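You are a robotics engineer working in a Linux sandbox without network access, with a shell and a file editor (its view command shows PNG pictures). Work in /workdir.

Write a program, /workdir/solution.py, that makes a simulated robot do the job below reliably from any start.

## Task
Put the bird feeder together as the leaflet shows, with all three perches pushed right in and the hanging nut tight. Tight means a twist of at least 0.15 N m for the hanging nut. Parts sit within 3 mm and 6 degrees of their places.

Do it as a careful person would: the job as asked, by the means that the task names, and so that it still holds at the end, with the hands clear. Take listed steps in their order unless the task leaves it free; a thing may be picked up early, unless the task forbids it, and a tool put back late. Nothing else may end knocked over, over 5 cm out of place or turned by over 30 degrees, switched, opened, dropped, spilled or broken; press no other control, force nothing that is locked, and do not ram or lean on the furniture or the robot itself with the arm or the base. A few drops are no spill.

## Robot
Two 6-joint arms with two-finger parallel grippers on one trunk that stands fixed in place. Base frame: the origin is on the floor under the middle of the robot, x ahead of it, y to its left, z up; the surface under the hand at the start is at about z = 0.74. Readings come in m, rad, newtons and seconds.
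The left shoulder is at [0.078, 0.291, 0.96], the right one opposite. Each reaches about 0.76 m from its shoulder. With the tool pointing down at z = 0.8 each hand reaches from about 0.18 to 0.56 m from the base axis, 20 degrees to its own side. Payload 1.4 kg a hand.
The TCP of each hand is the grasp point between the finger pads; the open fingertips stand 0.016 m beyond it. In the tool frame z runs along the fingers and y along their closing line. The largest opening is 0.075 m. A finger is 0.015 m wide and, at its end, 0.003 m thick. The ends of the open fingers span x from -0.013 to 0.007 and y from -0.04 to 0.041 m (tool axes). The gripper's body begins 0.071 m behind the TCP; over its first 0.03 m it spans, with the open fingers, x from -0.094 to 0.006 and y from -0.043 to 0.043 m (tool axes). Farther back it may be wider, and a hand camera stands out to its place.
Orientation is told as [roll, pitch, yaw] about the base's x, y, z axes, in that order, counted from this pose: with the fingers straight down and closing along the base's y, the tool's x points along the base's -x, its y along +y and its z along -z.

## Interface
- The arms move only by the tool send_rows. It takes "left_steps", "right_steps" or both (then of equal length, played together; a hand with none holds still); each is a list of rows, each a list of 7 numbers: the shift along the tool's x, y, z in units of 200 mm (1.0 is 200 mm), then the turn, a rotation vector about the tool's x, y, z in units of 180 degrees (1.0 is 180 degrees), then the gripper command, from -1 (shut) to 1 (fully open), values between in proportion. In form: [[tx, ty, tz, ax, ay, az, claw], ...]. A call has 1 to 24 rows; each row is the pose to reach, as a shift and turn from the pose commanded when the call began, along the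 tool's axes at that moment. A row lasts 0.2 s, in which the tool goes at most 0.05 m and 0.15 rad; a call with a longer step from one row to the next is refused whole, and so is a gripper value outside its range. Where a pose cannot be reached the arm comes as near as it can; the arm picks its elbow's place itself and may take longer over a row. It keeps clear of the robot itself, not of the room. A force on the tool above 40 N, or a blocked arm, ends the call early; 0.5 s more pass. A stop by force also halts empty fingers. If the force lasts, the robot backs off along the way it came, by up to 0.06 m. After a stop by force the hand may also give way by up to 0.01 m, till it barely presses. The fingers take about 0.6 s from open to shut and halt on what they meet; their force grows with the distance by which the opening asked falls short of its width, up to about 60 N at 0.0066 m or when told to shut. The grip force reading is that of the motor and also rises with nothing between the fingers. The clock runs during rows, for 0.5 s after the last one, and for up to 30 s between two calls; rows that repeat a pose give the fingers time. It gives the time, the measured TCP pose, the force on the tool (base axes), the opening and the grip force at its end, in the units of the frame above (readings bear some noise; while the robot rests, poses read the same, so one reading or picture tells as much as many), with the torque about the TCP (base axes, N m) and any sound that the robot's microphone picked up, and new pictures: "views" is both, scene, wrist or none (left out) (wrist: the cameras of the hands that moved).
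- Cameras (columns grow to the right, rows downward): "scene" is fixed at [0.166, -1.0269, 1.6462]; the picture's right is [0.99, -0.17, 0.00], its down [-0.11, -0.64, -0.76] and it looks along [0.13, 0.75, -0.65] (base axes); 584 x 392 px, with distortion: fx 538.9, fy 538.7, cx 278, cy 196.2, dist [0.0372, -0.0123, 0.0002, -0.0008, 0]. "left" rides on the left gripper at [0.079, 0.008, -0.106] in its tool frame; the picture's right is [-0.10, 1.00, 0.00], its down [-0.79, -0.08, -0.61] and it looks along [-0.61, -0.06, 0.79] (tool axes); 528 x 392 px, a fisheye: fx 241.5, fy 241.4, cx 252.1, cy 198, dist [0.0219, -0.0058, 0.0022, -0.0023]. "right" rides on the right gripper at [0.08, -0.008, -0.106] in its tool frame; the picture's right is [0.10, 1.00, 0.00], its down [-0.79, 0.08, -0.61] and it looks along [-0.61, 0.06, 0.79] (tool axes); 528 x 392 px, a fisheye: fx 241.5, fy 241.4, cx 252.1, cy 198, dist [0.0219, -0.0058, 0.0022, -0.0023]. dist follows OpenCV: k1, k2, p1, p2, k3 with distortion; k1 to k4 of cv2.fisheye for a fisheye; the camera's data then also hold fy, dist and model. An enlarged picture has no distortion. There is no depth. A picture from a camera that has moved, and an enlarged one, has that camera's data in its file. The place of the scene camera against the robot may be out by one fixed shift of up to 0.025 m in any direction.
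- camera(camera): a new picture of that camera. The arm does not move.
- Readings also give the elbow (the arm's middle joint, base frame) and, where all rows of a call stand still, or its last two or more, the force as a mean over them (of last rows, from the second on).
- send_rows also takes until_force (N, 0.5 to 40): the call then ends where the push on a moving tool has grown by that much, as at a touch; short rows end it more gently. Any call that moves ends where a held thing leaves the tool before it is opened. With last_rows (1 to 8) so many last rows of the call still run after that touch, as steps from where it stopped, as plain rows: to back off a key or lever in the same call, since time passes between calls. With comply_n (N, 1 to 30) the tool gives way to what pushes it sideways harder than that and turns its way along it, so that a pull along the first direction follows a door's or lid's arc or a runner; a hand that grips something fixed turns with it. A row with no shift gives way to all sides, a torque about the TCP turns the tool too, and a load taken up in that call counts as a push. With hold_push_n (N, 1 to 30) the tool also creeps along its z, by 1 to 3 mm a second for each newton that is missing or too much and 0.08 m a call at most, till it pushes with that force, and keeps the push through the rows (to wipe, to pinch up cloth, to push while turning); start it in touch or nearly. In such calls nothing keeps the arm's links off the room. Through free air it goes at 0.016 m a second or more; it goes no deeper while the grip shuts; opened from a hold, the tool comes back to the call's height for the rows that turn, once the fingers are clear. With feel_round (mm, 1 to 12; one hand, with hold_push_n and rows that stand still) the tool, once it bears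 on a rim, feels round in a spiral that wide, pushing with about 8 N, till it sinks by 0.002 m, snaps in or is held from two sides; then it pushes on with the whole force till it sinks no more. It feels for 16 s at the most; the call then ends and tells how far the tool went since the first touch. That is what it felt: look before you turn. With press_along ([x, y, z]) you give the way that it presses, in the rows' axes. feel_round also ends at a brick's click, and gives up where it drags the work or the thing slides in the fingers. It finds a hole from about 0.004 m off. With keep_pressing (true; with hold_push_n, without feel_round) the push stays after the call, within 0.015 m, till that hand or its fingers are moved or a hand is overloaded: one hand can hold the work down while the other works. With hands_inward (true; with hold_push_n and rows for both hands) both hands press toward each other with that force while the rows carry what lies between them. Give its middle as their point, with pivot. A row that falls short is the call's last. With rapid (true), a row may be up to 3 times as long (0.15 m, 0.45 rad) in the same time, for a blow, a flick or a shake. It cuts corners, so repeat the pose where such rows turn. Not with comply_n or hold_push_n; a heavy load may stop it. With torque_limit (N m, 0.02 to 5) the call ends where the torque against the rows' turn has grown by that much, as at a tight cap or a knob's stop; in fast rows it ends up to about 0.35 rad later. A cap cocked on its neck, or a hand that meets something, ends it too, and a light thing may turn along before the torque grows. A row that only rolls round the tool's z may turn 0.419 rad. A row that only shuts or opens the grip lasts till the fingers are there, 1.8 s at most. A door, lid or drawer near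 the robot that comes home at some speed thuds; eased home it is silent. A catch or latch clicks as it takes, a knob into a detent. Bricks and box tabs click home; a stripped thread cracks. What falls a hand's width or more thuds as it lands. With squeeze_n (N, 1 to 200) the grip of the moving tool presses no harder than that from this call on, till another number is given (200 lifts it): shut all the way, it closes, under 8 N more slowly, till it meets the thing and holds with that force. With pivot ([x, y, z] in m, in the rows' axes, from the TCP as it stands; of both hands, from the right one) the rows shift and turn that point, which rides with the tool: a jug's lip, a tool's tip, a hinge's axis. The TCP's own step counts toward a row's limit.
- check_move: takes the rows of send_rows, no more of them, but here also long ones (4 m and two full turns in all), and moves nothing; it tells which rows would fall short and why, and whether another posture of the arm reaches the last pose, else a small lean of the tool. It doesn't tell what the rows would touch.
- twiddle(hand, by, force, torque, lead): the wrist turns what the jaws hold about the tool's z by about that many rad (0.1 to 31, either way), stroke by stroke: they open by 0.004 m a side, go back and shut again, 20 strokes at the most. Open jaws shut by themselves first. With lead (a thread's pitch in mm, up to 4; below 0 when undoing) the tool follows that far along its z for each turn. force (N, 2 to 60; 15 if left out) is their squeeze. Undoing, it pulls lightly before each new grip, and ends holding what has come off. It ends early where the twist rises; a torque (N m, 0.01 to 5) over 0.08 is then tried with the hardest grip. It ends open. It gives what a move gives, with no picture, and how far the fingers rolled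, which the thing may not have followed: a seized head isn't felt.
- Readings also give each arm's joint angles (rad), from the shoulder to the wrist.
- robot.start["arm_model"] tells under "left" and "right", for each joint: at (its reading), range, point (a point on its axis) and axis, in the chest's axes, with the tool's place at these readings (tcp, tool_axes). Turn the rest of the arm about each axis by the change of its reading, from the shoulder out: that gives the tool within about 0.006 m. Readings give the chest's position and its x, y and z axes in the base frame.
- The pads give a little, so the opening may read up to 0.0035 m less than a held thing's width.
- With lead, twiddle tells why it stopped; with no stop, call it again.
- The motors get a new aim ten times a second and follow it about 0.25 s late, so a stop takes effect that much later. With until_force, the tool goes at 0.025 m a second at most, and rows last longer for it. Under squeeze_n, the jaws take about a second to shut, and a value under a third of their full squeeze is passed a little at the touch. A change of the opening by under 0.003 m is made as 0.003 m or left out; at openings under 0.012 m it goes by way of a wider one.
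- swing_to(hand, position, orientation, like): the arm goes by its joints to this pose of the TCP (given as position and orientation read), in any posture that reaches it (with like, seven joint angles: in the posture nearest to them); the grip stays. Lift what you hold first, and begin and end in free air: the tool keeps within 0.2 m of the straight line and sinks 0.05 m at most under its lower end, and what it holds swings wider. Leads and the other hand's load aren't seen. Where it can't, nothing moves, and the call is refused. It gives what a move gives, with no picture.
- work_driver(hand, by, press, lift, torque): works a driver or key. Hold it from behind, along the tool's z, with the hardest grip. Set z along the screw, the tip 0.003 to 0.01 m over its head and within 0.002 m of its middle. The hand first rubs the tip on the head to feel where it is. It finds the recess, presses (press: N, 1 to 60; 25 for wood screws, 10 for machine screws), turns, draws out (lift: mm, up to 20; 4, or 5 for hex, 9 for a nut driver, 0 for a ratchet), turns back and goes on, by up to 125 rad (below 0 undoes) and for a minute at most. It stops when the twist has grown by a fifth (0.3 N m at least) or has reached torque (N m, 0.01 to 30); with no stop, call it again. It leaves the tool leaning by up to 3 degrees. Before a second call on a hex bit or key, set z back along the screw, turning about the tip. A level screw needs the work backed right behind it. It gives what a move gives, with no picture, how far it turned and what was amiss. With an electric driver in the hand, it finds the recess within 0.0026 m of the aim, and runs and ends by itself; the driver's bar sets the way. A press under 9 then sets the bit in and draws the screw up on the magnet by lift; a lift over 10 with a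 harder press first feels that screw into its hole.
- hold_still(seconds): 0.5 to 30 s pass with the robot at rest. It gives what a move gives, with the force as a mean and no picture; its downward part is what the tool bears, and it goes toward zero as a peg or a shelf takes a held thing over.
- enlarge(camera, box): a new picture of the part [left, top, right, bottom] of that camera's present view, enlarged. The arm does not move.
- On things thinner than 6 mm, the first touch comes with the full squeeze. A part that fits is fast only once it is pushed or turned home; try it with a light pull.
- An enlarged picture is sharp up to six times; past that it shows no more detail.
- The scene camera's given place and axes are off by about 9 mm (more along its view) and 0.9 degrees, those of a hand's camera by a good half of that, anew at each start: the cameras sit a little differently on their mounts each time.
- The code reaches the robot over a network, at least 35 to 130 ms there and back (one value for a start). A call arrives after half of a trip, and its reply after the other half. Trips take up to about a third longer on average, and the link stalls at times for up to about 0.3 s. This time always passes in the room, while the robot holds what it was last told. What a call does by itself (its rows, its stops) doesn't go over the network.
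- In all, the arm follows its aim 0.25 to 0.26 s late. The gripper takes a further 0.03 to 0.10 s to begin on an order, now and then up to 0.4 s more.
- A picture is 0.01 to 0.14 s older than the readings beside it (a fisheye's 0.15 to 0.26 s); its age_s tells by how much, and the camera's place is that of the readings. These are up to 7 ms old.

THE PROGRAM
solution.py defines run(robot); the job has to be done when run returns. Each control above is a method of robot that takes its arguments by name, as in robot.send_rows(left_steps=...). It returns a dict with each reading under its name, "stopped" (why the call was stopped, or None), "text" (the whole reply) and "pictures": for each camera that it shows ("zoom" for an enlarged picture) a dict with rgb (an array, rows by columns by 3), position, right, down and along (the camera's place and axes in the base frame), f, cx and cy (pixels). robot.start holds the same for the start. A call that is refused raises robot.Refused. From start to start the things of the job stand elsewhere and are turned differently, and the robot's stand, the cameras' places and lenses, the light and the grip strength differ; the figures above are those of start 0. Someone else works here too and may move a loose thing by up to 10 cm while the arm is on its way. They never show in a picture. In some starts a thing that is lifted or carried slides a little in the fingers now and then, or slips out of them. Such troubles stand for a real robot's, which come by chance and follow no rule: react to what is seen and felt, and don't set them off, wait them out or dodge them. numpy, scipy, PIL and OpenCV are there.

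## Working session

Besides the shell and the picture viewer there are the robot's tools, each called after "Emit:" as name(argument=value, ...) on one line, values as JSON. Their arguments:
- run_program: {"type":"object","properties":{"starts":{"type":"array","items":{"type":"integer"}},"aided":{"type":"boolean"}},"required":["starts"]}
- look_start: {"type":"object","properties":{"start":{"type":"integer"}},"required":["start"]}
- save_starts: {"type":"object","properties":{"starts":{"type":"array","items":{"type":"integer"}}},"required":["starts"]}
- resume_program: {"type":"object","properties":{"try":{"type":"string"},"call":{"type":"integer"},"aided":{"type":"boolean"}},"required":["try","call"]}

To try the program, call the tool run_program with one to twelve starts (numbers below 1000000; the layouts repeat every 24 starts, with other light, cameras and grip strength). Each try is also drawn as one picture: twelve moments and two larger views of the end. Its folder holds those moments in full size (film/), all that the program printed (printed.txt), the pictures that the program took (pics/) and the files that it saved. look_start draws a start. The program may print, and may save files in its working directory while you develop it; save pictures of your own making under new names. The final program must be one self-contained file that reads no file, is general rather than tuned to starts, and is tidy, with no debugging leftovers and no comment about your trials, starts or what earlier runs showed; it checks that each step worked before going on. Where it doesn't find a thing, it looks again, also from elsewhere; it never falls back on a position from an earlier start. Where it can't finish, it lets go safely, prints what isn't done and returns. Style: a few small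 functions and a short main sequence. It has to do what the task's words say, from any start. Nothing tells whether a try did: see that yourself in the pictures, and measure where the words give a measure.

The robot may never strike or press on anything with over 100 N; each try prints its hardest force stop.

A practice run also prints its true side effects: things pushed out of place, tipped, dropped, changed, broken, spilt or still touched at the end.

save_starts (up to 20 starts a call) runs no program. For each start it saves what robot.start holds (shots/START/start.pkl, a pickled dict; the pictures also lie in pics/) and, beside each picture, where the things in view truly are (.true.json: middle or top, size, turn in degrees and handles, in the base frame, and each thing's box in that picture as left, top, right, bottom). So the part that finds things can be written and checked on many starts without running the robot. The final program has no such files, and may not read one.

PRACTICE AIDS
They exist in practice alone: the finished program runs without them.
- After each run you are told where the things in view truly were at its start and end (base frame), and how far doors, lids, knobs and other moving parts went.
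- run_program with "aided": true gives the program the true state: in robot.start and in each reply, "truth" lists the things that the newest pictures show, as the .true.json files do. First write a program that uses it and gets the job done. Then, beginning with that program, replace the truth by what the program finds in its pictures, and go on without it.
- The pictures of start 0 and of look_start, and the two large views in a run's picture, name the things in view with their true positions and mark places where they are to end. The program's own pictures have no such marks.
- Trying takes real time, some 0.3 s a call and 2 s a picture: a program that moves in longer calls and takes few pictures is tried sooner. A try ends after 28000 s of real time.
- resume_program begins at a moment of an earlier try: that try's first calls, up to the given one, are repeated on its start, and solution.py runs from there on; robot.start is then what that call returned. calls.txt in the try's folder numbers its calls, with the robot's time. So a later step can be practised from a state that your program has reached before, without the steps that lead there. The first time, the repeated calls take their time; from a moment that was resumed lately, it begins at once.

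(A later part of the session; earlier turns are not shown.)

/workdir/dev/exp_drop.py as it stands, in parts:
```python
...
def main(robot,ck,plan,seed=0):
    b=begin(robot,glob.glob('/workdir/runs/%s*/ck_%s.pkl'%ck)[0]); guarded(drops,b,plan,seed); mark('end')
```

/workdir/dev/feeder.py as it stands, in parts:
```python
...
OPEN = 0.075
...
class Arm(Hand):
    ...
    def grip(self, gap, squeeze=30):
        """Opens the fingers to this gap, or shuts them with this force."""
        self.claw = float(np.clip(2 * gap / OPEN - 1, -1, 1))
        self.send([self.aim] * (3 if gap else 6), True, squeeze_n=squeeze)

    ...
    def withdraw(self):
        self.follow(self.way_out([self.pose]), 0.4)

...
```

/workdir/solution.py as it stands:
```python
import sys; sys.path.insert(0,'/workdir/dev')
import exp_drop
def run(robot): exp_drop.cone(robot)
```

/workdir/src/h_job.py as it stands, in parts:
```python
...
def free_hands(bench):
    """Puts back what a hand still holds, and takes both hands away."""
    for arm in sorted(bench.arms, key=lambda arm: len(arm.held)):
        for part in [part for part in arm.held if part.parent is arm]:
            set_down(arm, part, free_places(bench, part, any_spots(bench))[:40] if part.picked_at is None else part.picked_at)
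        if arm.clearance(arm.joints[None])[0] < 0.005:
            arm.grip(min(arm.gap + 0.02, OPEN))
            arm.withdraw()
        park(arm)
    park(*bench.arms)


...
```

```bash
cd /workdir; sed -n 28,50p src/d_arm.py; cat dev/full.py; cat dev/exp_drop.py; cat dev/harness.py
```

```text
    def send(self, aims, loaded, **options):
        """Plays joint aims as rows, and tells whether a limit ended them. Only a load keeps a long lead."""
        steps = twist_between(SAME, inv(self.linkage.forward(self.aim)) @ self.linkage.forward(array(aims)))
        rows = np.c_[steps[:, :3] / 0.2, steps[:, 3:] / pi, np.full(len(steps), self.claw)].tolist()
        try:
            reply = self.bench.robot.send_rows(**{self.side + "_steps": rows}, **options)
        except self.bench.robot.Refused as why:
            self.aim = self.joints
            raise Trouble("a move was refused: %s" % why)
        self.read(tool_pose(reply, self.side))
        self.gap = reply[self.side + "_finger_gap"]
        fell_short = "out of reach" in reply["text"]
        lead = (aims[-1] - self.joints) * (not reply["stopped"] and not fell_short)
        self.aim = self.joints + (lead if loaded else np.clip(lead, -self.friction, self.friction))
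        for part in self.held:
            if part.parent is self and (self.gap < 0.6 * self.gripped or "left the tool" in reply["text"]):
                part.lose()
                raise Slip("the %s slipped out" % part.kind.name)
        if fell_short:
            raise Trouble("the %s arm did not get there" % self.side)
        if reply["stopped"] and not options.keys() & {"torque_limit", "until_force"}:
            raise Trouble("the %s arm was stopped: %s" % (self.side, reply["stopped"]))
        return bool(reply["stopped"])
import sys; sys.path.insert(0,'/workdir/dev')
from harness import *
import harness
def truth(b):
    if not G.truth: return
    b.robot.camera(camera='scene'); T=G.truth; d=next((t for t in T if t['name']=='feeder dish'),None)
    if d: log('   truth',[(t['name'].split()[-1][:4],round(1e3*float(np.hypot(*np.subtract(t['centre'],d['centre'])[:2])),1),round(1e3*t['foot_top_z'][0]-749),t.get('tilt')) for t in T if np.hypot(*np.subtract(t['centre'],d['centre'])[:2])<.08 and 'board' not in t['name']])
def trace(name,fmt=lambda *a:''):
    f=getattr(F,name)
    def g(*a,**k):
        log('>',name,fmt(*a)); return f(*a,**k)
    g.__name__=name; setattr(F,name,g)
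trace('set_down',lambda a,p,g:'%s %s %s'%(a.side,p.kind.name,np.reshape(g,(-1,4,4))[0,:3,2:].T.round(2).tolist())); trace('grasp',lambda a,p,h:'%s %s'%(a.side,p.kind.name)); trace('enter'); trace('sweep',lambda b,w:[p.kind.name for p in w if not p.known]); trace('let_go'); trace('examine',lambda b,p:p.kind.name); trace('try_place',lambda a,p,x:'%s %s %s'%(a.side,p.kind.name,x) ); trace('pick_up_fallen',lambda b,p:'%s %s %s'%(p.kind.name,p.middle.round(3).tolist(),p.pose[:3,2])); trace('watch_across'); trace('confirm'); trace('push_home'); trace('tighten')
_tg=F.Arm.glide
def tglide(self,goal,*a):
    _tg(self,goal,*a); t=G.track
    if t: d=twist_between(SAME,inv(t.base.pose@t.frame)@t.part.pose)*U; d[:2]=(t.frame[:3,:3]@np.r_[d[:2],0])[[0,2] if abs(t.frame[2,2])<.5 else [0,1]]; log('   sink want %.1f'%(1e3*(inv(t.base.pose@t.frame)@goal@t.part.local)[2,3]),d.round(1),G.reply[self.side+'_force'])
F.Arm.glide=tglide; G.track=None
_sink=F.Track.sink
def sink(self,stop):
    d=twist_between(SAME,inv(self.base.pose@self.frame)@self.part.pose)*U; log('   sink from',d.round(1),'doubt %.2f'%(1e3*doubt_across(self.part,self.base)))
    G.track=self
    try: r=_sink(self,stop)
    finally: G.track=None
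    if not r: log('   sink failed')
    return r
F.Track.sink=sink
_home=F.is_home
def home(a,p,s):
    r=_home(a,p,s); log('   perch out %.1f'%(1e3*norm(p.local[:2,3])-30)); return r
F.is_home=home
_prep=F.prepare
def prep(b,part,plan,*a):
    t=time.time(); r=_prep(b,part,plan,*a); log('> plan',part.kind.name,r[0].side,'%.2f'%plan(0)[0],'%ds'%(time.time()-t)); return r
F.prepare=prep
_send=F.Arm.send
def send(self,aims,loaded,**k):
    r=_send(self,aims,loaded,**k); f=G.reply[self.side+'_force']
    if r or norm(f)>14: log('   force',self.side[0],f,G.reply[self.side+'_wrist_torque'])
    return r
F.Arm.send=send
_grip=F.Arm.grip
def grip(self,gap,*a):
    _grip(self,gap,*a)
    if a: log('   grip',self.side[0],self.gap,G.reply[self.side+'_force'])
F.Arm.grip=grip
def say(*s):
    s=' '.join(map(str,s))
    log('!!',s); print(G.n,s)
    e=sys.exc_info()[2]
    if e: log('   at',[(x.name,x.lineno) for x in traceback.extract_tb(e) if 'feeder' in x.filename])
F.print=say; G.moves=False
_att=F.attempt
def att(action,b,*a):
    if a: mark('s%d'%G.step)
    r=_att(action,b,*a); truth(b); return r
F.attempt=att
def job(b,first,last):
    if first<0: F.attempt(F.survey,b); F.attempt(F.find_parts,b); report(b)
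    for G.step,(step,part) in list(enumerate(F.steps(b)))[max(first,0):last]:
        if not F.attempt(F.do_step,b,step,part): say('not done: '+part.kind.name); break
    F.attempt(F.free_hands,b); mark('end')
def main(robot,ck=None,last=None):
    t=time.time(); b=begin(robot,ck and glob.glob('/workdir/runs/%s*/ck_s%d.pkl'%ck)[0]); guarded(job,b,ck[1] if ck else -1,last); log('END %ds'%(time.time()-t),{k:(v[0],int(v[1])) for k,v in G.cost.items()},'cpu %d'%time.process_time())
trace('find_lugs')
_wig=F.Track.wiggle
def wig(self,stop):
    log('   wiggle'); return _wig(self,stop)
F.Track.wiggle=wig
def spoil_collar():
    init=F.Track.__init__
    def f(self,arm,part,*a):
        init(self,arm,part,*a)
        if part.kind is COLLAR: self.frame=self.frame@spin(Z,3*DEG)
    F.Track.__init__=f
_seat=F.check_seat
def seat(a,p,*k):
    r=_seat(a,p,*k); log('   seat',p.kind.name,(r*1e3).round(1)); return r
F.check_seat=seat
_probe=F.Track.probe
def probe(self,*a):
    log('   probe'); r=_probe(self,*a); log('   probe',r,(self.aside[:3,3]*1e3).round(1)); return r
F.Track.probe=probe
def where(b,part):
    if not G.truth: return
    b.robot.camera(camera='scene'); T=[t for t in G.truth if t['name'].split()[-1]==part.kind.name]
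    if T: t=min(T,key=lambda t:norm(t['centre']-part.middle)); log('   TRUE',t['name'],t['centre'],t.get('tilt'),'believed',part.known,part.middle.round(3).tolist(),'tilt %.0f'%(np.arccos(part.pose[2,2].clip(-1,1))/DEG))
G.drop=None
_send2=F.Arm.send
def send2(self,aims,loaded,**k):
    if G.drop and self.held and G.drop(self,aims):
        G.drop=None; j=len(aims)//2; log('!! injected drop',self.held[0].kind.name); held=self.held; gripped=self.gripped; self.gripped=0
        if j: _send2(self,aims[:j],True)
        self.claw=min(1,2*(self.gap+.006)/OPEN-1); _send2(self,(aims[j:]+aims[-1:]*3)[:3],True); self.claw=-1; self.gripped=gripped
        return _send2(self,[self.aim]*4,True)
    return _send2(self,aims,loaded,**k)
F.Arm.send=send2
import sys; sys.path.insert(0,'/workdir/dev')
import full
from full import *
def recover(b,part):
    where(b,part)
    ok=F.attempt(lambda b:F.do_step(b,lambda b,p:None,None),b); where(b,part); log('RECOVERED',ok); return ok
def cone(robot):
    os.makedirs('m',exist_ok=True); G.logf=open('log.txt','w'); G.n=101; G.truth=robot.start.get('truth')
    b=G.bench=undump('/workdir/runs/066_start37/m/0101.pkl',Spy(robot))[0]; b.cone.lose()
    guarded(recover,b,b.cone); mark('end')
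def drops(b,plan,seed):
    dice=np.random.default_rng(seed)
    for k,(name,how) in enumerate(plan):
        part=getattr(b,name) if name!='perch' else b.perches[0]; mark('d%d'%k)
        if not part.known or is_amiss(b,part): continue
        for _ in range(60):
            at=b.dish.middle[:2]+dice.normal(0,{'dish':.03,'board':.1}[how],2); h=dice.uniform(.1,.2) if how=='board' else .2
            if how=='board' and (norm(at-b.dish.middle[:2])<.13 or (abs(at-b.board.mean(0))>BOARD_SIZE/2-.06).any()): continue
            goal=frame((*at,BOARD+h),Z*dice.uniform(-pi,pi))@part.kind.rest
            m,arm,hold=plan_carry(b,part,goal[None])
            if m>.1 and b.distance(apply(goal,part.kind.skin),[part]).min()>.005 and b.distance(apply(shift(Z,-h)@goal,part.kind.skin),[part,b.dish],False).min()>.01: break
        else: log('no plan',name); continue
        try:
            F.pick(arm,part,hold); goals=goal@GRIPS[part.kind].turns@inv(part.local)
            arm.travel(goals[arm.rate(goals[:,None],[arm.gap],part,.004).argmax()]); log('DROP',name,how,at.round(3).tolist(),round(h,2))
            G.drop=lambda *a:True; arm.glide(shift(unit(dice.normal(0,1,3)*[1,1,0]),.012)@arm.pose,.25)
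        except Trouble as e: say(e)
        recover(b,part)
def main(robot,ck,plan,seed=0):
    b=begin(robot,glob.glob('/workdir/runs/%s*/ck_%s.pkl'%ck)[0]); guarded(drops,b,plan,seed); mark('end')
"dev only: logs, checkpoints"
import sys,os,pickle,io,time,traceback,glob,json
import numpy as np, cv2
import feeder as F
from feeder import *
np.set_printoptions(precision=2,suppress=True,linewidth=220)
KINDS={k.name:k for k in (DISH,CONE,COLLAR,PERCH,TUBE,ROOF,NUT,ROD,TIPS,CRADLES,LUGS)}
class G: n=0; t=0; logf=None; bench=None; truth=None; pic=None; last={}; quiet=False
def log(*a):
    s='%4d %6.1f '%(G.n,G.t)+' '.join(str(x) for x in a)
    if G.logf: G.logf.write(s+'\n'); G.logf.flush()
    elif not G.quiet: print(s)
F.log=log
class Spy:
    def __init__(s,robot): s._r=robot; s.start=robot.start; s.Refused=robot.Refused
    def __getattr__(s,name):
        f=getattr(s._r,name)
        def call(**k):
            t0=time.time()
            try: r=f(**k)
            except s._r.Refused as e:
                log('REFUSED',name,str(e)[:300]); raise
            c=G.cost.setdefault(name,[0,0]); c[0]+=1; c[1]+=round(time.time()-t0,1)
            G.n+=1; G.t=r.get('time',G.t); G.reply=r
            if r.get('truth'): G.truth=r['truth']
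            if r.get('pictures'): G.pic={k:v for k,v in list(r['pictures'].values())[0].items() if k!='rgb'}
            txt=r.get('text','')
            extra=[l for l in txt.split('\n') if l and not l.startswith(('time','left_','right_','chest','truth','stops so far')) and 'joints allow' not in l] if name not in('enlarge','camera') else []
            if G.gaps and name=='send_rows': log('   gaps',[(r[h+'_finger_gap'],r[h+'_gripper_force']) for h in('left','right')])
            if r.get('stopped') or (extra and G.verbose): log('  reply',name,r.get('stopped'),extra)
            return r
        return call
G.cost={}; G.verbose=True; G.gaps=False
class Pk(pickle.Pickler):
    def persistent_id(s,o):
        if isinstance(o,F.Kind): return o.name
        if isinstance(o,Spy) or o is getattr(G.bench,'robot',0): return 'robot'
        if isinstance(o,np.ndarray) and o.ndim==3 and o.size>1e5: return 'none'
class Up(pickle.Unpickler):
    def persistent_load(s,k): return s.robot if k=='robot' else None if k=='none' else KINDS[k]
def dump(o,f):
    with open(f,'wb') as h: Pk(h).dump(o)
def undump(f,robot=None):
    u=Up(open(f,'rb')); u.robot=robot; o=u.load(); b=o[0] if isinstance(o,tuple) else o
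    if not hasattr(b,'calibrated'):
        b.calibrated=b.floor==BOARD; b.dice=np.random.default_rng(0)
        for x in b.belief.bodies: x.strayed=False; x.gripped=0; x.shunned=[]
    return o
def mark(name,*extra):
    dump((G.bench,G.n,extra),f'ck_{name}.pkl'); log('MARK',name,'call',G.n)
def overlay(pic,kind,pose,hiding,pose0=None):
    im=np.clip(pic.rgb,0,255).astype(np.uint8); k=528/len(im); im=cv2.resize(im,(528,528),interpolation=cv2.INTER_CUBIC)
    for P,cols in ((pose0,((0,255,255),)*2),(pose,((255,0,0),(0,0,255)))):
        if P is None: continue
        e=Edges(pic,kind,P,hiding,(7 if P is pose else 14)/k)
        if len(e.points)==0: continue
        for u,o in zip(e.project(P)[0],e.outline): cv2.circle(im,tuple(np.round(((u+.5)*k-.5)*16).astype(int).tolist()),18,cols[0] if o else cols[1],-1,cv2.LINE_AA,4)
    return im
_fit,_measure=F.fit,F.measure
def fit_(picture,kind,pose,prior,doubt,blockers):
    r=_fit(picture,kind,pose,prior,doubt,blockers); G.fits.append(dict(crop=picture,pose=r[0],info=r[1],agree=r[2],prior=prior,doubt=doubt,hiding=blockers,size=picture.size)); return r
def measure_(arm,part,picture,*a,**k):
    if G.logf: dump((arm.bench,arm.side,arm.belief.bodies.index(part),G.pic,a or tuple(k.values())),f'm/{G.n:04d}.pkl')
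    t=time.time(); G.fits=[]; ok=_measure(arm,part,picture,*a,**k); G.last=L=max(G.fits,key=lambda f:f['agree'])
    tw=twist_between(L['prior'],L['pose']); w=both(arm.camera.pose)@tw*np.repeat([1e3,1/DEG],3)
    G.line='%s %s %s agree %.2f chi %.1f size %d'%(arm.side[0].upper(),part.kind.name,'ok' if ok else 'NO',L['agree'],tw@solve(L['doubt'],tw),L['size'])+(' vs %.2f'%min(f['agree'] for f in G.fits))*(len(G.fits)>1)
    log('see',G.line,w.round(1),'%.1fs'%(time.time()-t))
    G.im=overlay(L['crop'],part.kind,L['pose'],L['hiding'],L['prior'])
    cv2.putText(G.im,'%d %s'%(G.n,G.line),(3,18),0,.55,(255,255,0),2)
    if G.logf: cv2.imwrite(f'm/{G.n:04d}.jpg',G.im[...,::-1])
    return ok
F.fit,F.measure=fit_,measure_
U=np.repeat([1e3,1/DEG],3)
def rel(a,c):
    J=both(c.pose).T@a.seen_from(c); return twist_between(SAME,inv(c.pose)@a.pose)*U, np.sqrt(np.diag(J@a.belief.cov@J.T))*U
def report(b):
    for a in b.arms:
        sd=np.sqrt(np.diag(b.belief.cov))
        log(a.side,'base',a.values[:3]*1e3,'off',a.values[3:9]/DEG,'sd',sd[a.errors][3:9]/DEG,'sag',a.values[9:15]/DEG,'cam',twist_between(a.mount,a.camera.local)*np.repeat([1e3,1/DEG],3),'sd',sd[a.camera.errors]*np.repeat([1e3,1/DEG],3))
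    for p in b.parts: log(p.kind.name,p.known,(p.middle*1e3).round(1),'z axis',p.pose[:3,2],'yaw %.1f'%(np.arctan2(p.pose[1,0],p.pose[0,0])/DEG))
    log('board',b.board.round(3).tolist())
def begin(robot,ck=None):
    os.makedirs('m',exist_ok=True); G.logf=open('log.txt','w'); spy=Spy(robot); G.n=0; G.truth=robot.start.get('truth')
    if ck:
        G.bench,G.n,G.extra=undump(ck,spy); log('resumed',ck)
    else: G.bench=Bench(spy)
    return G.bench
def guarded(f,*a):
    try: f(*a)
    except Exception:
        log(traceback.format_exc()); print(traceback.format_exc()[-700:])
def snap(cam,name,box=None):
    r=G.bench.robot.enlarge(camera=cam,box=box) if box else G.bench.robot.camera(camera=cam)
    cv2.imwrite(name+'.jpg',list(r['pictures'].values())[0]['rgb'][...,::-1])
def scene(P,size,name):
    if not hasattr(G,'sc'): G.sc=G.bench.robot.camera(camera='scene')['pictures']['scene']
    c=G.sc; x=array([c['right'],c['down'],c['along']])@(array(P)-c['position']); u=x[:2]/x[2]*c['f']+[c['cx'],c['cy']]; w=size*c['f']/x[2]/2
    box=[int(max(0,u[0]-w*1.3)),int(max(0,u[1]-w)),int(min(583,u[0]+w*1.3)),int(min(391,u[1]+w))]
    try: snap('scene',name,box)
    except Exception: pass
def load_pic(run,ref):
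    for f in sorted(glob.glob(run+'/pics/*.json')):
        d=json.load(open(f))
        if 'f' in d and all(np.allclose(d[k],ref[k]) for k in ('f','cx','cy','position','age_s')): break
    else: raise KeyError
    d['rgb']=cv2.imread(f[:-4]+'png')[...,::-1].copy(); return Picture(d)
def replay(run,n):
    b,side,i,ref,a=undump(f'{run}/m/{n:04d}.pkl'); arm=getattr(b,side); G.n=n
    if not hasattr(b,'lugs'): b.lugs=Part(b.belief,LUGS,b.dish)
    return b,arm,b.belief.bodies[i],load_pic(run,ref),a
def tile(ims,cols=4,scale=.7,out='/workdir/pics/m.png'):
    ims=[cv2.resize(i,None,fx=scale,fy=scale,interpolation=cv2.INTER_AREA) for i in ims]
    h=max(i.shape[0] for i in ims);w=max(i.shape[1] for i in ims)
    W=np.zeros((h*((len(ims)+cols-1)//cols),w*cols,3),np.uint8)
    for k,i in enumerate(ims): W[k//cols*h:k//cols*h+i.shape[0],k%cols*w:k%cols*w+i.shape[1]]=i
    cv2.imwrite(out,W[...,::-1])
_glide=F.Arm.glide
def glide_(self,goal,*a,**k):
    q0=self.joints; tq=self.joints_for(goal); r=_glide(self,goal,*a,**k)
    if G.moves: log('   glide',self.side[0],'want',((tq-q0)*1e3).round(),'miss',((tq-self.joints)*1e3).round(),'lead',((self.aim-self.joints)*1e3).round(),(twist_between(self.pose,goal)*U).round(1))
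    return r
F.Arm.glide=glide_; G.moves=True
def zoom(arm,P,name,half=44):
    u=arm.lens.pixels(apply(inv(arm.camera.pose),P)); u=np.clip(u,half,arm.lens.size-half-1); snap(arm.side,name,np.r_[u-half,u+half].astype(int).tolist())
```

```bash
cd /workdir; cat dev/fake.py; cat build.py; cat sum.sh last.sh; tail -4 /tmp/fk/out.txt | cut -c1-300
```

```text
"a kinematic stand-in: perfect perception, for the planning"
import sys; sys.path.insert(0,'/workdir/dev')
from harness import *
class Fake:
    class Refused(Exception): pass
    def __init__(s,n):
        s.start=pickle.load(open(f'/workdir/shots/{n}/start.pkl','rb')); s.T={h:tool_pose(s.start,h) for h in('left','right')}; s.r=dict(s.start,stopped=None,text='',pictures={}); s.n=0; s.turns=0
    def send_rows(s,**k):
        for h in s.T:
            if h+'_steps' in k:
                R=array(k[h+'_steps']); P=frame(R[:,:3]*.2,R[:,3:6]*pi); d=twist_between(np.r_[SAME[None],P[:-1]],P)
                assert len(R)<=24 and norm(d[:,:3]).max()<.05 and norm(d[:,3:]).max()<.15,(len(R),d)
                arm=getattr(G.bench,h); s.T[h]=s.T[h]@P[-1]
                s.r[h+'_position']=s.T[h][:3,3]; s.r[h+'_orientation']=Rotation.from_matrix(s.T[h][:3,:3]@FINGERS_DOWN[:3,:3]).as_euler('xyz')
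                if R[-1,6]>-1: s.r[h+'_finger_gap']=(R[-1,6]+1)/2*.075
                elif 'squeeze_n' in k:
                    near=[p for p in G.bench.parts if p.known and G.bench.distance(apply(arm.pose,Z[None]*.01),[q for q in G.bench.parts if q is not p],False)[0]<.002]
                    p=min(near,key=lambda p:p.kind.radius,default=None)
                    s.r[h+'_finger_gap']=0 if p is None else .005 if p.kind is NUT and p.parent is G.bench.dish else GRIPS[p.kind].width
                s.turns+='torque_limit' in k; s.r['stopped']='torque' if 'torque_limit' in k and s.turns>20 else None
        return s.r
def truths(n):
    T={}
    for f in sorted(glob.glob(f'/workdir/shots/{n}/pics/*.true.json')):
        d=json.load(open(f)); d=d if isinstance(d,list) else d.get('things',d)
        for t in d: T.setdefault(t['name'].split()[-1],{})[tuple(t['centre'])]=t.get('yaw',0)
    return T
def setup(n,seed=0):
    G.n=0; b=G.bench=Bench(Spy(Fake(n))); T=truths(n); dice=np.random.default_rng(n+100*seed); perch=sorted(T['perch'],key=lambda c:-c[1])
    for a in b.arms:
        a.friction=np.full(6,1e-9); a.values[a.OFFSETS]=dice.normal(0,1,6)*array([.5,.5,.5,3,1,2.5])*DEG; a.read(tool_pose(b.robot.start,a.side))
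    for p in b.parts:
        c=perch[b.perches.index(p)] if p.kind is PERCH else list(T[p.kind.name])[0]; yaw=T[p.kind.name][c]*DEG
        p.rest(c[0],c[1],{PERCH:pi,NUT:yaw-pi/2}.get(p.kind,yaw),1)
    b.board=array([perch[0][0]+.069,perch[0][1]+.172])+np.outer((-.5,.5),BOARD_SIZE); b.calibrated=True
    for p,c in zip(b.perches,b.cradles): c.local=p.pose; c.known=True
    b.belief.cov*=1e-2; return b
notes=[]
def wrapf(name,fmt):
    f=getattr(F,name)
    def g(*a,**k):
        t=time.time(); r=f(*a,**k); s=fmt(a,r,time.time()-t)
        if s: notes.append(s)
        return r
    setattr(F,name,g)
wrapf('set_down',lambda a,r,t:'[%s>%.2f,%.2f]'%(a[1].kind.name[:4],*a[1].pose[:2,3]))
wrapf('prepare',lambda a,r,t:'%s:%s%.2f%s'%(a[1].kind.name[:3],r[0].side[0].upper(),a[2](0)[0],'(%ds)'%t if t>20 else ''))
F.look=lambda arm,part:True; F.find_lugs=lambda arm:None; F.print=lambda s:notes.append('!!'+s); G.moves=False; G.quiet=True
def job(n,seed=0):
    b=setup(n,seed); notes.clear(); t=time.time()
    for step,part in F.steps(b):
        for b.good in (.15,.3):
            try:
                F.free_hands(b); notes.extend(['turn:%.2f'%F.plan_turning(b)[0]] if step is F.tighten else []); dump(b,f'/tmp/fk_{n}.pkl'); getattr(F,step.__name__)(b,part); break
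            except Trouble as e: notes.append('!!%s(%s)'%(e,traceback.extract_tb(e.__traceback__)[-3:][0].name))
        else: break
    else:
        try: F.free_hands(b)
        except Trouble as e: notes.append('!!end %s'%e)
    print(n,' '.join(notes),'| %d calls %ds'%(G.n,time.time()-t),flush=True)
if __name__=='__main__':
    for n in sys.argv[1:]: job(int(n)%24,int(n)//24)
import sys,glob
src=''.join(open(f).read() for f in sorted(glob.glob('/workdir/src/[a-y]_*.py')))
open('/workdir/dev/feeder.py','w').write(src)
if 'final' in sys.argv: open('/workdir/solution.py','w').write(src)
#!/bin/bash
# sum.sh RUNPREFIX : the steps and troubles of a run
for p in "$@"; do for d in /workdir/runs/$p*; do echo "== $(basename $d)"; grep -E '!!|at \[|perch out|> plan|set_down|sweep \[.[a-z]|REFUSED|reply|END|Error|check_not|force|sink failed' $d/log.txt | grep -v "None \['stops so far" | awk '{$2=""; k=$3 $4 $5 $6 $7; if(k!=p || $3!="reply")print; p=k}' | cut -c1-${W:-150} | head -${N:-45}; grep truth $d/log.txt | tail -1 | cut -c1-330; done; done
#!/bin/bash
d=$(ls -d /workdir/runs/* | tail -1); echo $d; tail -n ${1:-200} $d/log.txt | cut -c1-${2:-200}
17 con:L0.36 col:L0.43 per:L0.21 per:R0.21 [dish>0.34,0.12] per:R0.21 tub:L1.00 roo:R0.71 nut:R0.41 turn:0.64 | 311 calls 33s
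18 con:L0.18 [dish>0.37,0.23] col:L0.58 per:R0.41 [dish>0.47,-0.02] per:R0.46(28s) [dish>0.48,-0.10] per:R0.45(20s) tub:L1.00 [dish>0.48,-0.19] roo:R0.75(32s) [nut>0.30,0.02] nut:L0.45(20s) turn:0.72 | 363 calls 122s
19 con:L0.23 [dish>0.47,0.25] col:L0.59 per:L0.42 per:L0.29 [dish>0.45,-0.01] per:R0.45 tub:L1.00 [dish>0.36,0.11] roo:R0.66(26s) nut:R0.41 turn:0.71 | 336 calls 64s
20 con:L0.41 col:L0.65 per:R0.20 [dish>0.35,0.08] per:R0.21(22s) [dish>0.43,0.09] per:R0.21 tub:L1.00 roo:L0.71 [nut>0.46,-0.31] nut:R0.41 turn:0.43 | 329 calls 64s
```

```bash
cd /workdir; pkill -f fake.py; tail -3 /tmp/fk/out.txt | cut -c1-250; python3 - <<'E'
import sys; sys.path.insert(0,'dev'); from ed import *
sub('h_job.py','''            arm.grip(min(arm.gap + 0.02, OPEN))
            arm.withdraw()
''','''            arm.grip(min(arm.gap + 0.02, OPEN))
            with suppress(Trouble):
                arm.withdraw()
''')
E
python3 build.py; cd dev; (timeout 500 python3 fake.py 16 21 > /tmp/f1.txt 2>&1 &) ; timeout 500 python3 fake.py 22 23 2>&1 | cut -c1-400 | tail -20; sleep 20; cut -c1-400 /tmp/f1.txt | tail
```

```text
18 con:L0.18 [dish>0.37,0.23] col:L0.58 per:R0.41 [dish>0.47,-0.02] per:R0.46(28s) [dish>0.48,-0.10] per:R0.45(20s) tub:L1.00 [dish>0.48,-0.19] roo:R0.75(32s) [nut>0.30,0.02] nut:L0.45(20s) turn:0.72 | 363 calls 122s
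19 con:L0.23 [dish>0.47,0.25] col:L0.59 per:L0.42 per:L0.29 [dish>0.45,-0.01] per:R0.45 tub:L1.00 [dish>0.36,0.11] roo:R0.66(26s) nut:R0.41 turn:0.71 | 336 calls 64s
20 con:L0.41 col:L0.65 per:R0.20 [dish>0.35,0.08] per:R0.21(22s) [dish>0.43,0.09] per:R0.21 tub:L1.00 roo:L0.71 [nut>0.46,-0.31] nut:R0.41 turn:0.43 | 329 calls 64s
22 con:R0.38 col:L0.33 per:R0.20 [dish>0.48,-0.16] per:R0.25(34s) [dish>0.48,-0.18] per:R0.25(22s) tub:L1.00 [dish>0.40,-0.16] roo:R0.75(41s) nut:R0.35 turn:0.64 | 333 calls 116s
23 [dish>0.38,-0.02] con:L0.33 col:L0.24 per:R0.45 per:R0.18 [dish>0.46,-0.04] per:R0.46 tub:L1.00 [dish>0.38,-0.03] roo:R0.71 nut:R0.35 turn:0.57 | 332 calls 51s
16 con:L0.41 col:L0.65 per:R0.20 per:L0.15(103s) [dish>0.43,0.13] per:R0.21 tub:L1.00 roo:L0.71 [nut>0.31,-0.04] nut:R0.44 turn:0.65 | 317 calls 153s
```

```bash
cd /workdir; cat /tmp/f1.txt | tail -1 | cut -c1-300; python3 build.py final; python3 -c "import solution"; wc solution.py
```

```text
21 con:L0.41 col:L0.53 per:L0.45 per:R0.38 per:R0.32 tub:L1.00 roo:R0.71 [nut>0.49,-0.32] nut:R0.41 turn:0.45 | 304 calls 37s
 1972 12684 99412 solution.py
```

Emit:
run_program(starts=[29])

```text
start 29: the program ran to its end; ended at 1196 s after 687 calls; force stops 0; side effects: none; picture: runs/068_start29/film.png
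truly, at the start (base frame, m): feeder dish middle [0.429, 0.022, 0.84], turned -77.0 degrees; seed cone middle [0.539, 0.238, 0.762], turned 87.0 degrees; port collar middle [0.327, 0.385, 0.778], turned -99.0 degrees; perch middle [0.318, -0.155, 0.763], turned -90.0 degrees; perch middle [0.318, -0.215, 0.763], turned -90.0 degrees; perch middle [0.317, -0.275, 0.763], turned -90.0 degrees; seed tube middle [0.266, 0.276, 0.791], turned 69.0 degrees; feeder roof middle [0.439, -0.198, 0.765], turned 99.0 degrees; hanging nut middle [0.402, -0.324, 0.758], turned -17.0 degrees; bird feeder parts board middle [0.388, 0.014, 0.751], turned -90.0 degrees; bird feeder leaflet middle [0.722, 0.041, 0.873], turned -96.0 degrees
truly, at the end (base frame, m): feeder dish middle [0.412, 0.176, 0.84], turned -122.0 degrees; seed cone middle [0.412, 0.177, 0.776], turned 16.0 degrees; port collar middle [0.412, 0.168, 0.792], turned -2.0 degrees; perch middle [0.41, 0.109, 0.785], turned -3.0 degrees; perch middle [0.472, 0.207, 0.785], turned 113.0 degrees; perch middle [0.356, 0.213, 0.785], turned -122.0 degrees; seed tube middle [0.412, 0.176, 0.855], turned 76.0 degrees; feeder roof middle [0.412, 0.176, 0.905], turned 166.0 degrees; hanging nut middle [0.412, 0.176, 0.943], turned 63.0 degrees; bird feeder parts board middle [0.388, 0.014, 0.751], turned -90.0 degrees; sponge middle [0.535, -0.655, 0.896]; coffee bean beaker middle [0.39, -0.75, 0.92], turned 90.0 degrees
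```

View /workdir/runs/068_start29/film.png

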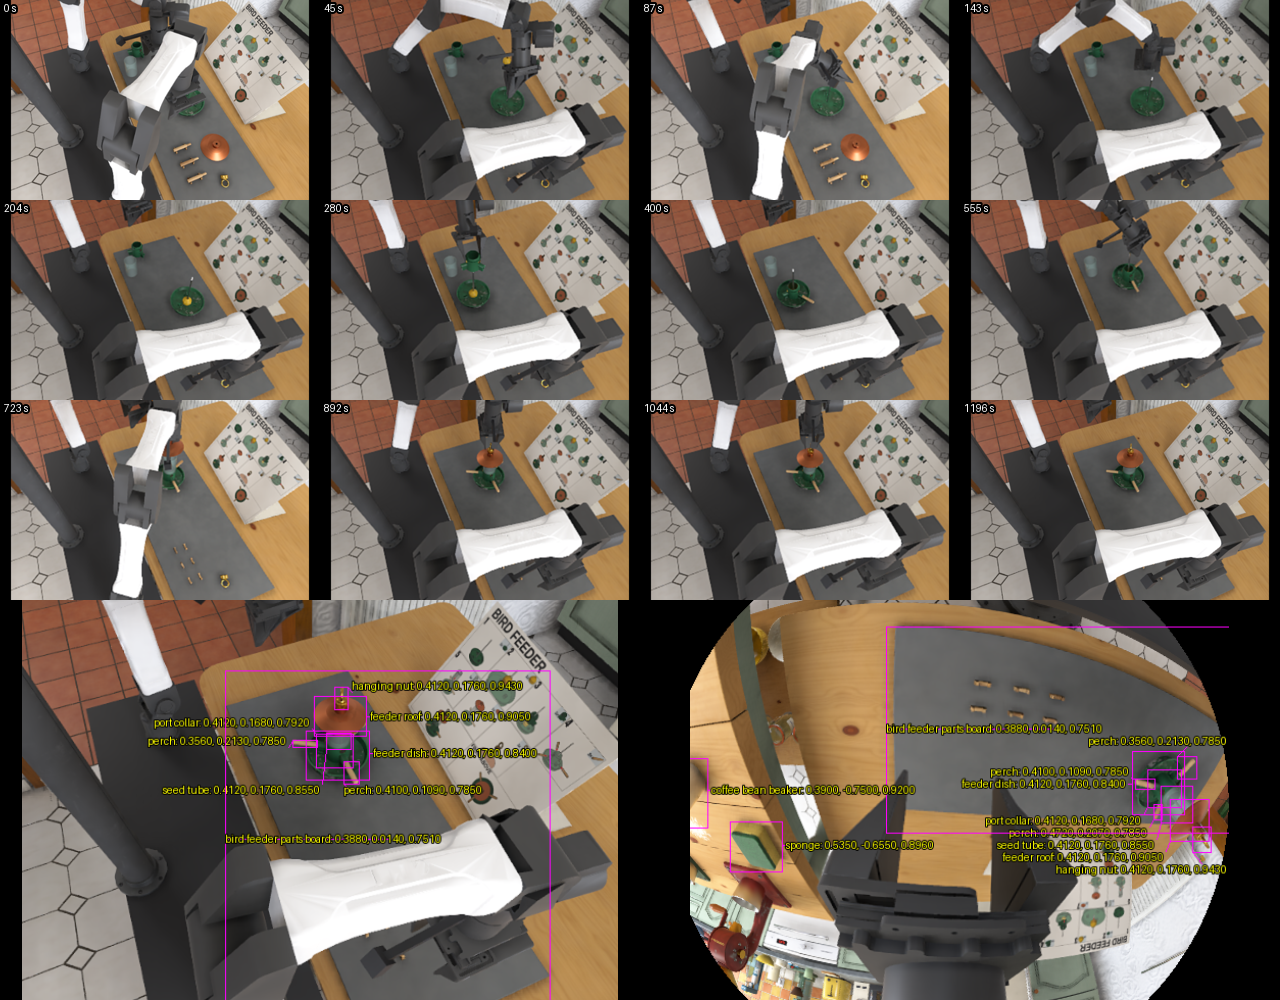

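```bash
cd /workdir; cat runs/068*/printed.txt | head; ls runs/068*/ | head; tail -3 runs/068*/calls.txt | cut -c1-200; awk '{print $0}' runs/068*/calls.txt | head -3 | cut -c1-200
```

```text
calls.txt
film
film.png
pics
printed.txt
solution.py
685 1190.3 s enlarge
686 1192.3 s send_rows
687 1196.3 s send_rows
1 2.8 s send_rows
2 2.9 s enlarge
3 7.8 s send_rows
```

```bash
cd /workdir; grep MARK runs/065*/log.txt runs/066*/log.txt runs/067*/log.txt runs/057*/log.txt | cut -c1-120; cat > solution.py <<'E'
import sys; sys.path.insert(0,'/workdir/dev')
import exp_drop
def run(robot): exp_drop.main(robot,('067','end'),[('collar','board'),('perch','board'),('tube','board'),('roof','board'),('nut','board')],1)
E
ls runs | tail -5
```

```text
runs/065_start88/log.txt:  71  123.3 MARK s0 call 71
runs/065_start88/log.txt: 114  205.4 MARK s1 call 114
runs/065_start88/log.txt: 162  270.9 MARK s2 call 162
runs/065_start88/log.txt: 261  399.6 MARK s3 call 261
runs/065_start88/log.txt: 337  566.0 MARK s4 call 337
runs/065_start88/log.txt: 406  710.8 MARK s5 call 406
runs/065_start88/log.txt: 467  801.5 MARK s6 call 467
runs/065_start88/log.txt: 506  854.9 MARK s7 call 506
runs/065_start88/log.txt: 567  963.6 MARK s8 call 567
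runs/065_start88/log.txt: 711 1300.7 MARK s9 call 711
runs/065_start88/log.txt: 725 1326.0 MARK s10 call 725
runs/065_start88/log.txt: 738 1349.6 MARK s11 call 738
runs/065_start88/log.txt: 755 1382.8 MARK end call 755
runs/066_start37/log.txt:  70  136.6 MARK s0 call 70
runs/066_start37/log.txt: 206  300.8 MARK end call 206
runs/067_start37/log.txt: 150  249.0 MARK end call 150
runs/057_start7/log.txt:  57  114.7 MARK s0 call 57
runs/057_start7/log.txt: 121  213.3 MARK s1 call 121
runs/057_start7/log.txt: 197  323.6 MARK s2 call 197
runs/057_start7/log.txt: 244  385.8 MARK s3 call 244
runs/057_start7/log.txt: 310  466.8 MARK s4 call 310
runs/057_start7/log.txt: 388  585.2 MARK s5 call 388
runs/057_start7/log.txt: 435  648.1 MARK s6 call 435
runs/057_start7/log.txt: 507  765.0 MARK s7 call 507
runs/057_start7/log.txt: 575  854.4 MARK s8 call 575
runs/057_start7/log.txt: 708 1161.8 MARK s9 call 708
runs/057_start7/log.txt: 723 1182.2 MARK s10 call 723
runs/057_start7/log.txt: 737 1204.5 MARK s11 call 737
runs/057_start7/log.txt: 751 1229.7 MARK end call 751
064_start64
065_start88
066_start37
067_start37
068_start29
```

Emit:
resume_program(try="067_start37", call=150, aided=true)

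```text
start 37: the program ran to its end; ended at 487 s after 164 calls; force stops 0; side effects: bf roof was dropped, not set down; bf collar was dropped, not set down; bf nut was dropped, not set down; picture: runs/069_start37/film.png
truly, at the start (base frame, m): feeder dish middle [0.483, -0.054, 0.84], turned 81.0 degrees; seed cone middle [0.358, 0.017, 0.762], turned 94.0 degrees; port collar middle [0.509, 0.14, 0.778], turned 49.0 degrees; perch middle [0.422, -0.223, 0.763], turned -90.0 degrees; perch middle [0.422, -0.283, 0.763], turned -90.0 degrees; perch middle [0.422, -0.343, 0.763], turned -90.0 degrees; seed tube middle [0.519, 0.337, 0.791], turned 134.0 degrees; feeder roof middle [0.654, -0.381, 0.765], turned 87.0 degrees; hanging nut middle [0.509, -0.455, 0.758], turned 135.0 degrees; bird feeder parts board middle [0.489, -0.052, 0.751], turned -90.0 degrees
truly, at the end (base frame, m): feeder dish middle [0.483, -0.054, 0.84], turned 81.0 degrees; seed cone middle [0.602, -0.045, 0.762], turned -8.0 degrees; port collar middle [0.452, 0.08, 0.778], turned 14.0 degrees; perch middle [0.387, -0.161, 0.755], turned -12.0 degrees; perch middle [0.422, -0.283, 0.763], turned -90.0 degrees; perch middle [0.422, -0.343, 0.763], turned -90.0 degrees; seed tube middle [0.469, 0.316, 0.791], turned 134.0 degrees; feeder roof middle [0.587, -0.327, 0.765], turned 26.0 degrees; hanging nut middle [0.369, 0.208, 0.758], turned -171.0 degrees; bird feeder parts board middle [0.489, -0.052, 0.751], turned -90.0 degrees
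164 the collar slipped out
199 the perch slipped out
226 cannot see the tube
256 the roof slipped out
294 the nut slipped out
```

```bash
cd /workdir; grep -vE "sink|grip|stops so far" runs/069*/log.txt | cut -c1-170 | head -150
```

```text
 150    0.0 resumed /workdir/runs/067_start37/ck_end.pkl
 150    0.0 MARK d0 call 150
 150    0.0 > grasp left collar
 153  254.0 see L collar ok agree 0.84 chi 5.3 size 192 [-0.1 -2.9 -1.1  0.   0.2 -0.2] 0.7s
 155  256.4 see L collar ok agree 0.83 chi 1.2 size 200 [ 0.4 -0.6 -0.6  0.1  0.1  0. ] 0.6s
 160  264.1 see L collar ok agree 0.83 chi 0.5 size 181 [ 0.2 -0.7  0.7  0.1  0.2  0.3] 0.5s
 161  267.8 DROP collar board [0.445, 0.08] 0.2
 161  267.8 !! injected drop collar
 163  269.9   reply send_rows None ['heard: thud']
 164  271.7 !! the collar slipped out
 164  271.7    at [('glide', 824), ('follow', 815), ('<genexpr>', 815), ('send', 788)]
 165  271.7    TRUE port collar [0.452, 0.08, 0.778] 0 believed False [0.434, 0.078, 0.778] tilt 0
 167  275.8 see R dish ok agree 0.74 chi 4.7 size 200 [-1.6 -2.  -0.7 -0.3 -0.1  0.3] 0.4s
 168  275.8 see R roof ok agree 0.95 chi 0.7 size 144 [ 0.4 -0.5 -0.9 -0.   0.1 -0.1] 0.1s
 169  275.8 see R cone ok agree 0.90 chi 2.6 size 48 [-1.2  1.8  0.  -0.  -0.   0. ] 0.1s
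 170  275.8 see L tube ok agree 0.82 chi 5.6 size 80 [-0.   6.   0.4  0.2 -0.   0.2] 0.1s
 171  275.8 see R perch ok agree 0.97 chi 0.2 size 120 [ 0.2  0.  -0.1  0.  -0.  -0. ] 0.2s
 172  275.8 see R perch ok agree 0.92 chi 0.3 size 129 [ 0.  -0.1  0.3 -0.  -0.1 -0. ] 0.2s
 173  275.8 see R perch ok agree 0.95 chi 0.2 size 128 [ 0.2 -0.2 -0.3  0.  -0.1 -0.1] 0.2s
 174  275.8 see R nut ok agree 0.92 chi 0.2 size 70 [-0.1 -0.2 -0.   0.  -0.   0.1] 0.2s
 174  275.8 > sweep ['collar']
 176  281.4 > try_place left collar [0.45 0.09]
 177  281.4 see L collar ok agree 0.89 chi 0.3 size 150 vs 0.30 [-2.4 -4.6 -0.3 -0.   0.1  0. ] 10.4s
 177  281.4 > examine collar
 178  293.5 > try_place left collar [0.44 0.09]
 179  293.5 see L collar ok agree 0.89 chi 3.9 size 153 vs 0.22 [  1.1   2.1  -0.4   0.   -0.  -19.6] 9.2s
 181  305.8 see L collar ok agree 0.85 chi 7.3 size 184 [-1.9 -3.6 -0.1 -0.4  0.4 -0.4] 0.7s
 183  305.8    truth [('dish', 0.0, 0, 0)]
 184  305.8    TRUE port collar [0.452, 0.08, 0.778] 0 believed True [0.442, 0.091, 0.778] tilt 0
 184  305.8 RECOVERED True
 184  305.8 MARK d1 call 184
 184  305.8 > grasp right perch
 187  312.8 see R perch ok agree 0.96 chi 3.3 size 200 [-0.3  0.5 -0.9  0.1  0.3  0.6] 0.3s
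 189  314.8 see R perch ok agree 0.95 chi 2.4 size 200 [ 0.1  0.8 -0.6  0.1  0.2  0.3] 0.2s
 195  322.8 see R perch ok agree 0.90 chi 1.4 size 200 [ 1.2  0.1  1.8 -0.   0.4 -0. ] 0.3s
 196  328.0 DROP perch board [0.375, -0.161] 0.13
 196  328.0 !! injected drop perch
 198  330.2   reply send_rows None ['heard: thud']
 199  331.8 !! the perch slipped out
 199  331.8    at [('glide', 824), ('follow', 815), ('<genexpr>', 815), ('send', 788)]
 200  331.8    TRUE perch [0.387, -0.161, 0.755] 90 believed False [0.377, -0.149, 0.763] tilt 90
 205  342.4 see R dish ok agree 0.78 chi 3.1 size 200 [-0.6 -2.5  0.  -0.3 -0.1  0.1] 0.5s
 206  342.4 see R roof ok agree 0.99 chi 0.4 size 144 [ 0.3 -0.2 -0.7  0.   0.  -0. ] 0.2s
 207  342.4 see L collar ok agree 0.90 chi 3.8 size 129 [-0.6  2.9 -0.8  0.4 -0.1  0. ] 0.6s
 208  342.4 see R cone ok agree 0.98 chi 0.5 size 48 [-0.1  0.2 -0.2  0.   0.1  0. ] 0.1s
 209  342.4 see L tube ok agree 0.87 chi 0.0 size 80 [-0.3  0.  -0.   0.   0.   0. ] 0.1s
 210  342.4 see R perch ok agree 0.94 chi 0.6 size 129 [-0.2 -0.2  0.1  0.   0.  -0. ] 0.2s
 211  342.4 see R perch ok agree 0.94 chi 0.1 size 128 [ 0.2  0.  -0.3  0.  -0.  -0. ] 0.2s
 212  342.4 see R nut ok agree 0.94 chi 0.3 size 70 [ 0.4 -0.1 -0.6 -0.  -0.  -0. ] 0.4s
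 212  342.4 > sweep ['perch']
 214  348.4 > try_place right perch [ 0.37 -0.16]
 215  348.4 see R perch ok agree 0.99 chi 7.7 size 122 vs 0.54 [-1.7  2.4  2.2 17.9 -4.   7.4] 2.1s
 215  348.4 > examine perch
 216  352.3 > try_place right perch [ 0.37 -0.16]
 217  352.3 see R perch ok agree 0.99 chi 0.2 size 118 vs 0.61 [ 2.5 -2.1 -0.8  0.5 -0.1 -2.4] 1.9s
 219  357.4 see R perch ok agree 0.85 chi 5.9 size 150 [ 0.8  3.4  0.9  0.3 -0.6  0.2] 0.2s
 221  357.4    truth [('dish', 0.0, 0, 0)]
 222  357.4    TRUE perch [0.387, -0.161, 0.755] 90 believed True [0.376, -0.156, 0.753] tilt 91
 222  357.4 RECOVERED True
 222  357.4 MARK d2 call 222
 222  357.4 > grasp left tube
 225  363.5 see L tube NO agree 0.19 chi 5.8 size 80 [-2.5  0.7 -2.7  0.   0.5  0.1] 0.2s
 226  363.5 see L tube NO agree 0.45 chi 13.6 size 80 [  0.9 -22.   -7.   -1.    1.4  -0.5] 0.2s
 226  363.5 !! cannot see the tube
 226  363.5    at [('pick', 1476), ('grasp', 1459)]
 227  363.5    TRUE seed tube [0.469, 0.316, 0.791] 0 believed True [0.513, 0.34, 0.791] tilt 0
 230  371.4 see R dish ok agree 0.78 chi 2.6 size 200 [-1.  -2.  -0.  -0.2 -0.1  0.1] 0.5s
 231  371.4 see R roof ok agree 0.99 chi 0.3 size 144 [ 0.5 -0.  -0.6  0.   0.  -0. ] 0.1s
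 232  371.4 see L collar ok agree 0.90 chi 1.8 size 130 [-1.6  0.3  0.1  0.2 -0.1 -0.2] 0.6s
 233  371.4 see R cone ok agree 0.98 chi 0.6 size 49 [ 0.1  0.4 -0.2  0.   0.1  0. ] 0.2s
 234  371.4 see L tube NO agree 0.09 chi 0.0 size 80 [-0.2  0.   0.   0.   0.   0. ] 0.2s
 235  371.4 see L tube ok agree 0.62 chi 33.7 size 80 [-42.6 -22.3  -9.5  -0.6   2.   -0.9] 0.2s
 236  371.4 see R perch ok agree 0.97 chi 2.2 size 109 [ 1.7 -0.  -0.   0.  -0.1 -0.1] 0.2s
 237  371.4 see R perch ok agree 0.93 chi 0.3 size 130 [-0.1 -0.1  0.4 -0.  -0.1 -0. ] 0.2s
 238  371.4 see R perch ok agree 0.96 chi 0.6 size 129 [-0.1 -0.1 -0.  -0.  -0.1 -0. ] 0.2s
 239  371.4 see R nut ok agree 0.95 chi 0.8 size 70 [ 0.3 -0.3 -0.6 -0.   0.   0. ] 0.3s
 239  371.4 > sweep []
 240  371.4    truth [('dish', 0.0, 0, 0)]
 241  371.4    TRUE seed tube [0.469, 0.316, 0.791] 0 believed True [0.487, 0.327, 0.792] tilt 0
 241  371.4 RECOVERED True
 241  371.4 MARK d3 call 241
 241  371.4 > grasp right roof
 244  380.7 see R roof ok agree 0.93 chi 5.6 size 176 [ 1.2 -2.1 -0.7 -0.3 -0.2 -0. ] 0.2s
 246  382.8 see R roof ok agree 0.94 chi 4.4 size 183 [ 0.1 -1.3 -0.5 -0.2  0.  -0.1] 0.2s
 252  391.9 see R roof ok agree 0.68 chi 2.0 size 178 [-1.2 -0.4 -1.7 -1.   1.3  0.1] 0.2s
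 253  396.4 DROP roof board [0.57, -0.322] 0.11
 253  396.4 !! injected drop roof
 255  398.6   reply send_rows None ['heard: thud']
 256  400.7 !! the roof slipped out
 256  400.7    at [('glide', 824), ('follow', 815), ('<genexpr>', 815), ('send', 788)]
 257  400.7    TRUE feeder roof [0.587, -0.327, 0.765] 0 believed False [0.588, -0.323, 0.766] tilt 0
 259  404.9 see R dish ok agree 0.77 chi 1.1 size 200 [-1.3 -0.5  0.4 -0.1 -0.   0.2] 0.6s
 260  404.9 see L collar NO agree 0.88 chi 56.1 size 128 [20.6  7.9  4.4  0.6 -2.   1.1] 0.6s
 261  404.9 see L collar ok agree 0.90 chi 8.2 size 127 vs 0.90 [20.6  7.9  3.7  0.8 -2.1  4.1] 3.6s
 262  404.9 see R cone ok agree 0.98 chi 0.4 size 48 [ 0.1  0.1 -0.4  0.   0.1 -0. ] 0.2s
 263  404.9 see L tube ok agree 0.85 chi 37.9 size 80 [-20.1  -4.6  -1.7  -0.    0.4  -0.2] 0.3s
 264  404.9 see R perch ok agree 0.98 chi 0.1 size 108 [ 0.2  0.  -0.2 -0.  -0.  -0.1] 0.2s
 265  404.9 see R perch ok agree 0.95 chi 0.1 size 129 [-0.   0.1 -0.2  0.   0.  -0. ] 0.3s
 266  404.9 see R perch ok agree 0.95 chi 0.7 size 128 [ 0.3  0.2 -0.3  0.  -0.1 -0. ] 0.2s
 267  404.9 see R nut ok agree 0.94 chi 0.3 size 70 [ 0.5 -0.3 -0.7  0.  -0.   0. ] 0.4s
 267  404.9 > sweep ['roof']
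 269  415.8 > try_place right roof [ 0.58 -0.32]
 270  415.8 see R roof ok agree 0.79 chi 0.0 size 148 vs 0.02 [-0.7 -1.5  0.1  0.1 -0.4 -0.4] 2.9s
 270  415.8 > examine roof
 271  420.8 > try_place right roof [ 0.58 -0.32]
 272  420.8 see R roof ok agree 0.71 chi 0.1 size 154 vs 0.01 [ 2.6  0.2 -0.7  0.2 -0.3  2. ] 3.2s
 274  427.1 see R roof NO agree 0.41 chi 4.0 size 189 [-0.7 -1.7 -2.2 -0.3  0.5  7.8] 0.3s
 275  427.1 see R roof ok agree 0.95 chi 0.6 size 151 [-2.4 -3.6 -0.  -0.1  0.4  0.4] 0.4s
 277  427.1    truth [('dish', 0.0, 0, 0)]
 278  427.1    TRUE feeder roof [0.587, -0.327, 0.765] 0 believed True [0.579, -0.324, 0.765] tilt 0
 278  427.1 RECOVERED True
 278  427.1 MARK d4 call 278
 278  427.1 > grasp right nut
 281  432.6 see R nut ok agree 0.81 chi 4.5 size 173 [-0.3 -1.   2.4 -0.   0.   0.2] 0.5s
 283  434.8 see R nut ok agree 0.79 chi 2.7 size 194 [ 0.3 -0.9  0.4 -0.1  0.   0.2] 0.5s
 288  442.5 see R nut ok agree 0.68 chi 5.9 size 200 [ 0.8  0.9  4.3 -2.  -2.1  1.2] 0.6s
 291  455.1 DROP nut board [0.367, 0.132] 0.17
 291  455.1 !! injected drop nut
 293  457.3   reply send_rows None ['heard: thud']
 294  459.4 !! the nut slipped out
 294  459.4    at [('glide', 824), ('follow', 815), ('<genexpr>', 815), ('send', 788)]
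 295  459.4    TRUE hanging nut [0.369, 0.208, 0.758] 110 believed False [0.38, 0.121, 0.758] tilt 110
 297  463.7 see R dish ok agree 0.78 chi 1.5 size 200 [-0.8 -0.9 -0.  -0.1 -0.1  0.2] 0.4s
 298  463.7 see R roof ok agree 0.99 chi 0.1 size 162 [-0.6 -0.3 -0.3 -0.   0.1  0.7] 0.2s
 299  463.7 see L collar ok agree 0.91 chi 4.8 size 129 [ 0.6  1.1  1.   0.1 -0.4  0.1] 0.8s
 300  463.7 see R cone ok agree 0.99 chi 0.1 size 49 [ 0.2  0.2 -0.3 -0.   0.1  0. ] 0.2s
 301  463.7 see L tube ok agree 0.85 chi 1.3 size 80 [-0.5  0.2  0.5  0.1 -0.2 -0.2] 0.2s
 302  463.7 see R perch ok agree 0.97 chi 0.6 size 110 [ 0.1  0.3 -0.1  0.   0.  -0. ] 0.1s
 303  463.7 see R perch ok agree 0.93 chi 0.2 size 132 [-0.1 -0.   0.3 -0.  -0.1  0. ] 0.1s
 304  463.7 see R perch ok agree 0.94 chi 0.3 size 130 [ 0.1  0.1 -0.   0.  -0.  -0. ] 0.2s
 304  463.7 > sweep ['nut']
 306  470.1 > try_place left nut [0.37 0.2 ]
 307  470.1 see L nut ok agree 0.90 chi 1.7 size 91 vs 0.53 [-1.6  9.7 -1.6 -1.5  5.6 -0.7] 3.9s
 307  470.1 > examine nut
 308  476.7 > try_place left nut [0.36 0.21]
 309  476.7 see L nut ok agree 0.89 chi 1.2 size 108 vs 0.37 [-1.1  1.6 -0.7 -2.1  7.2 -1.2] 4.7s
 311  485.8 see L nut ok agree 0.91 chi 3.5 size 121 [ 0.4 -1.   0.9  0.4  0.8 -0.8] 0.6s
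 313  485.8    truth [('dish', 0.0, 0, 0)]
 314  485.8    TRUE hanging nut [0.369, 0.208, 0.758] 110 believed True [0.361, 0.211, 0.757] tilt 110
 314  485.8 RECOVERED True
 314  485.8 MARK end call 314
```

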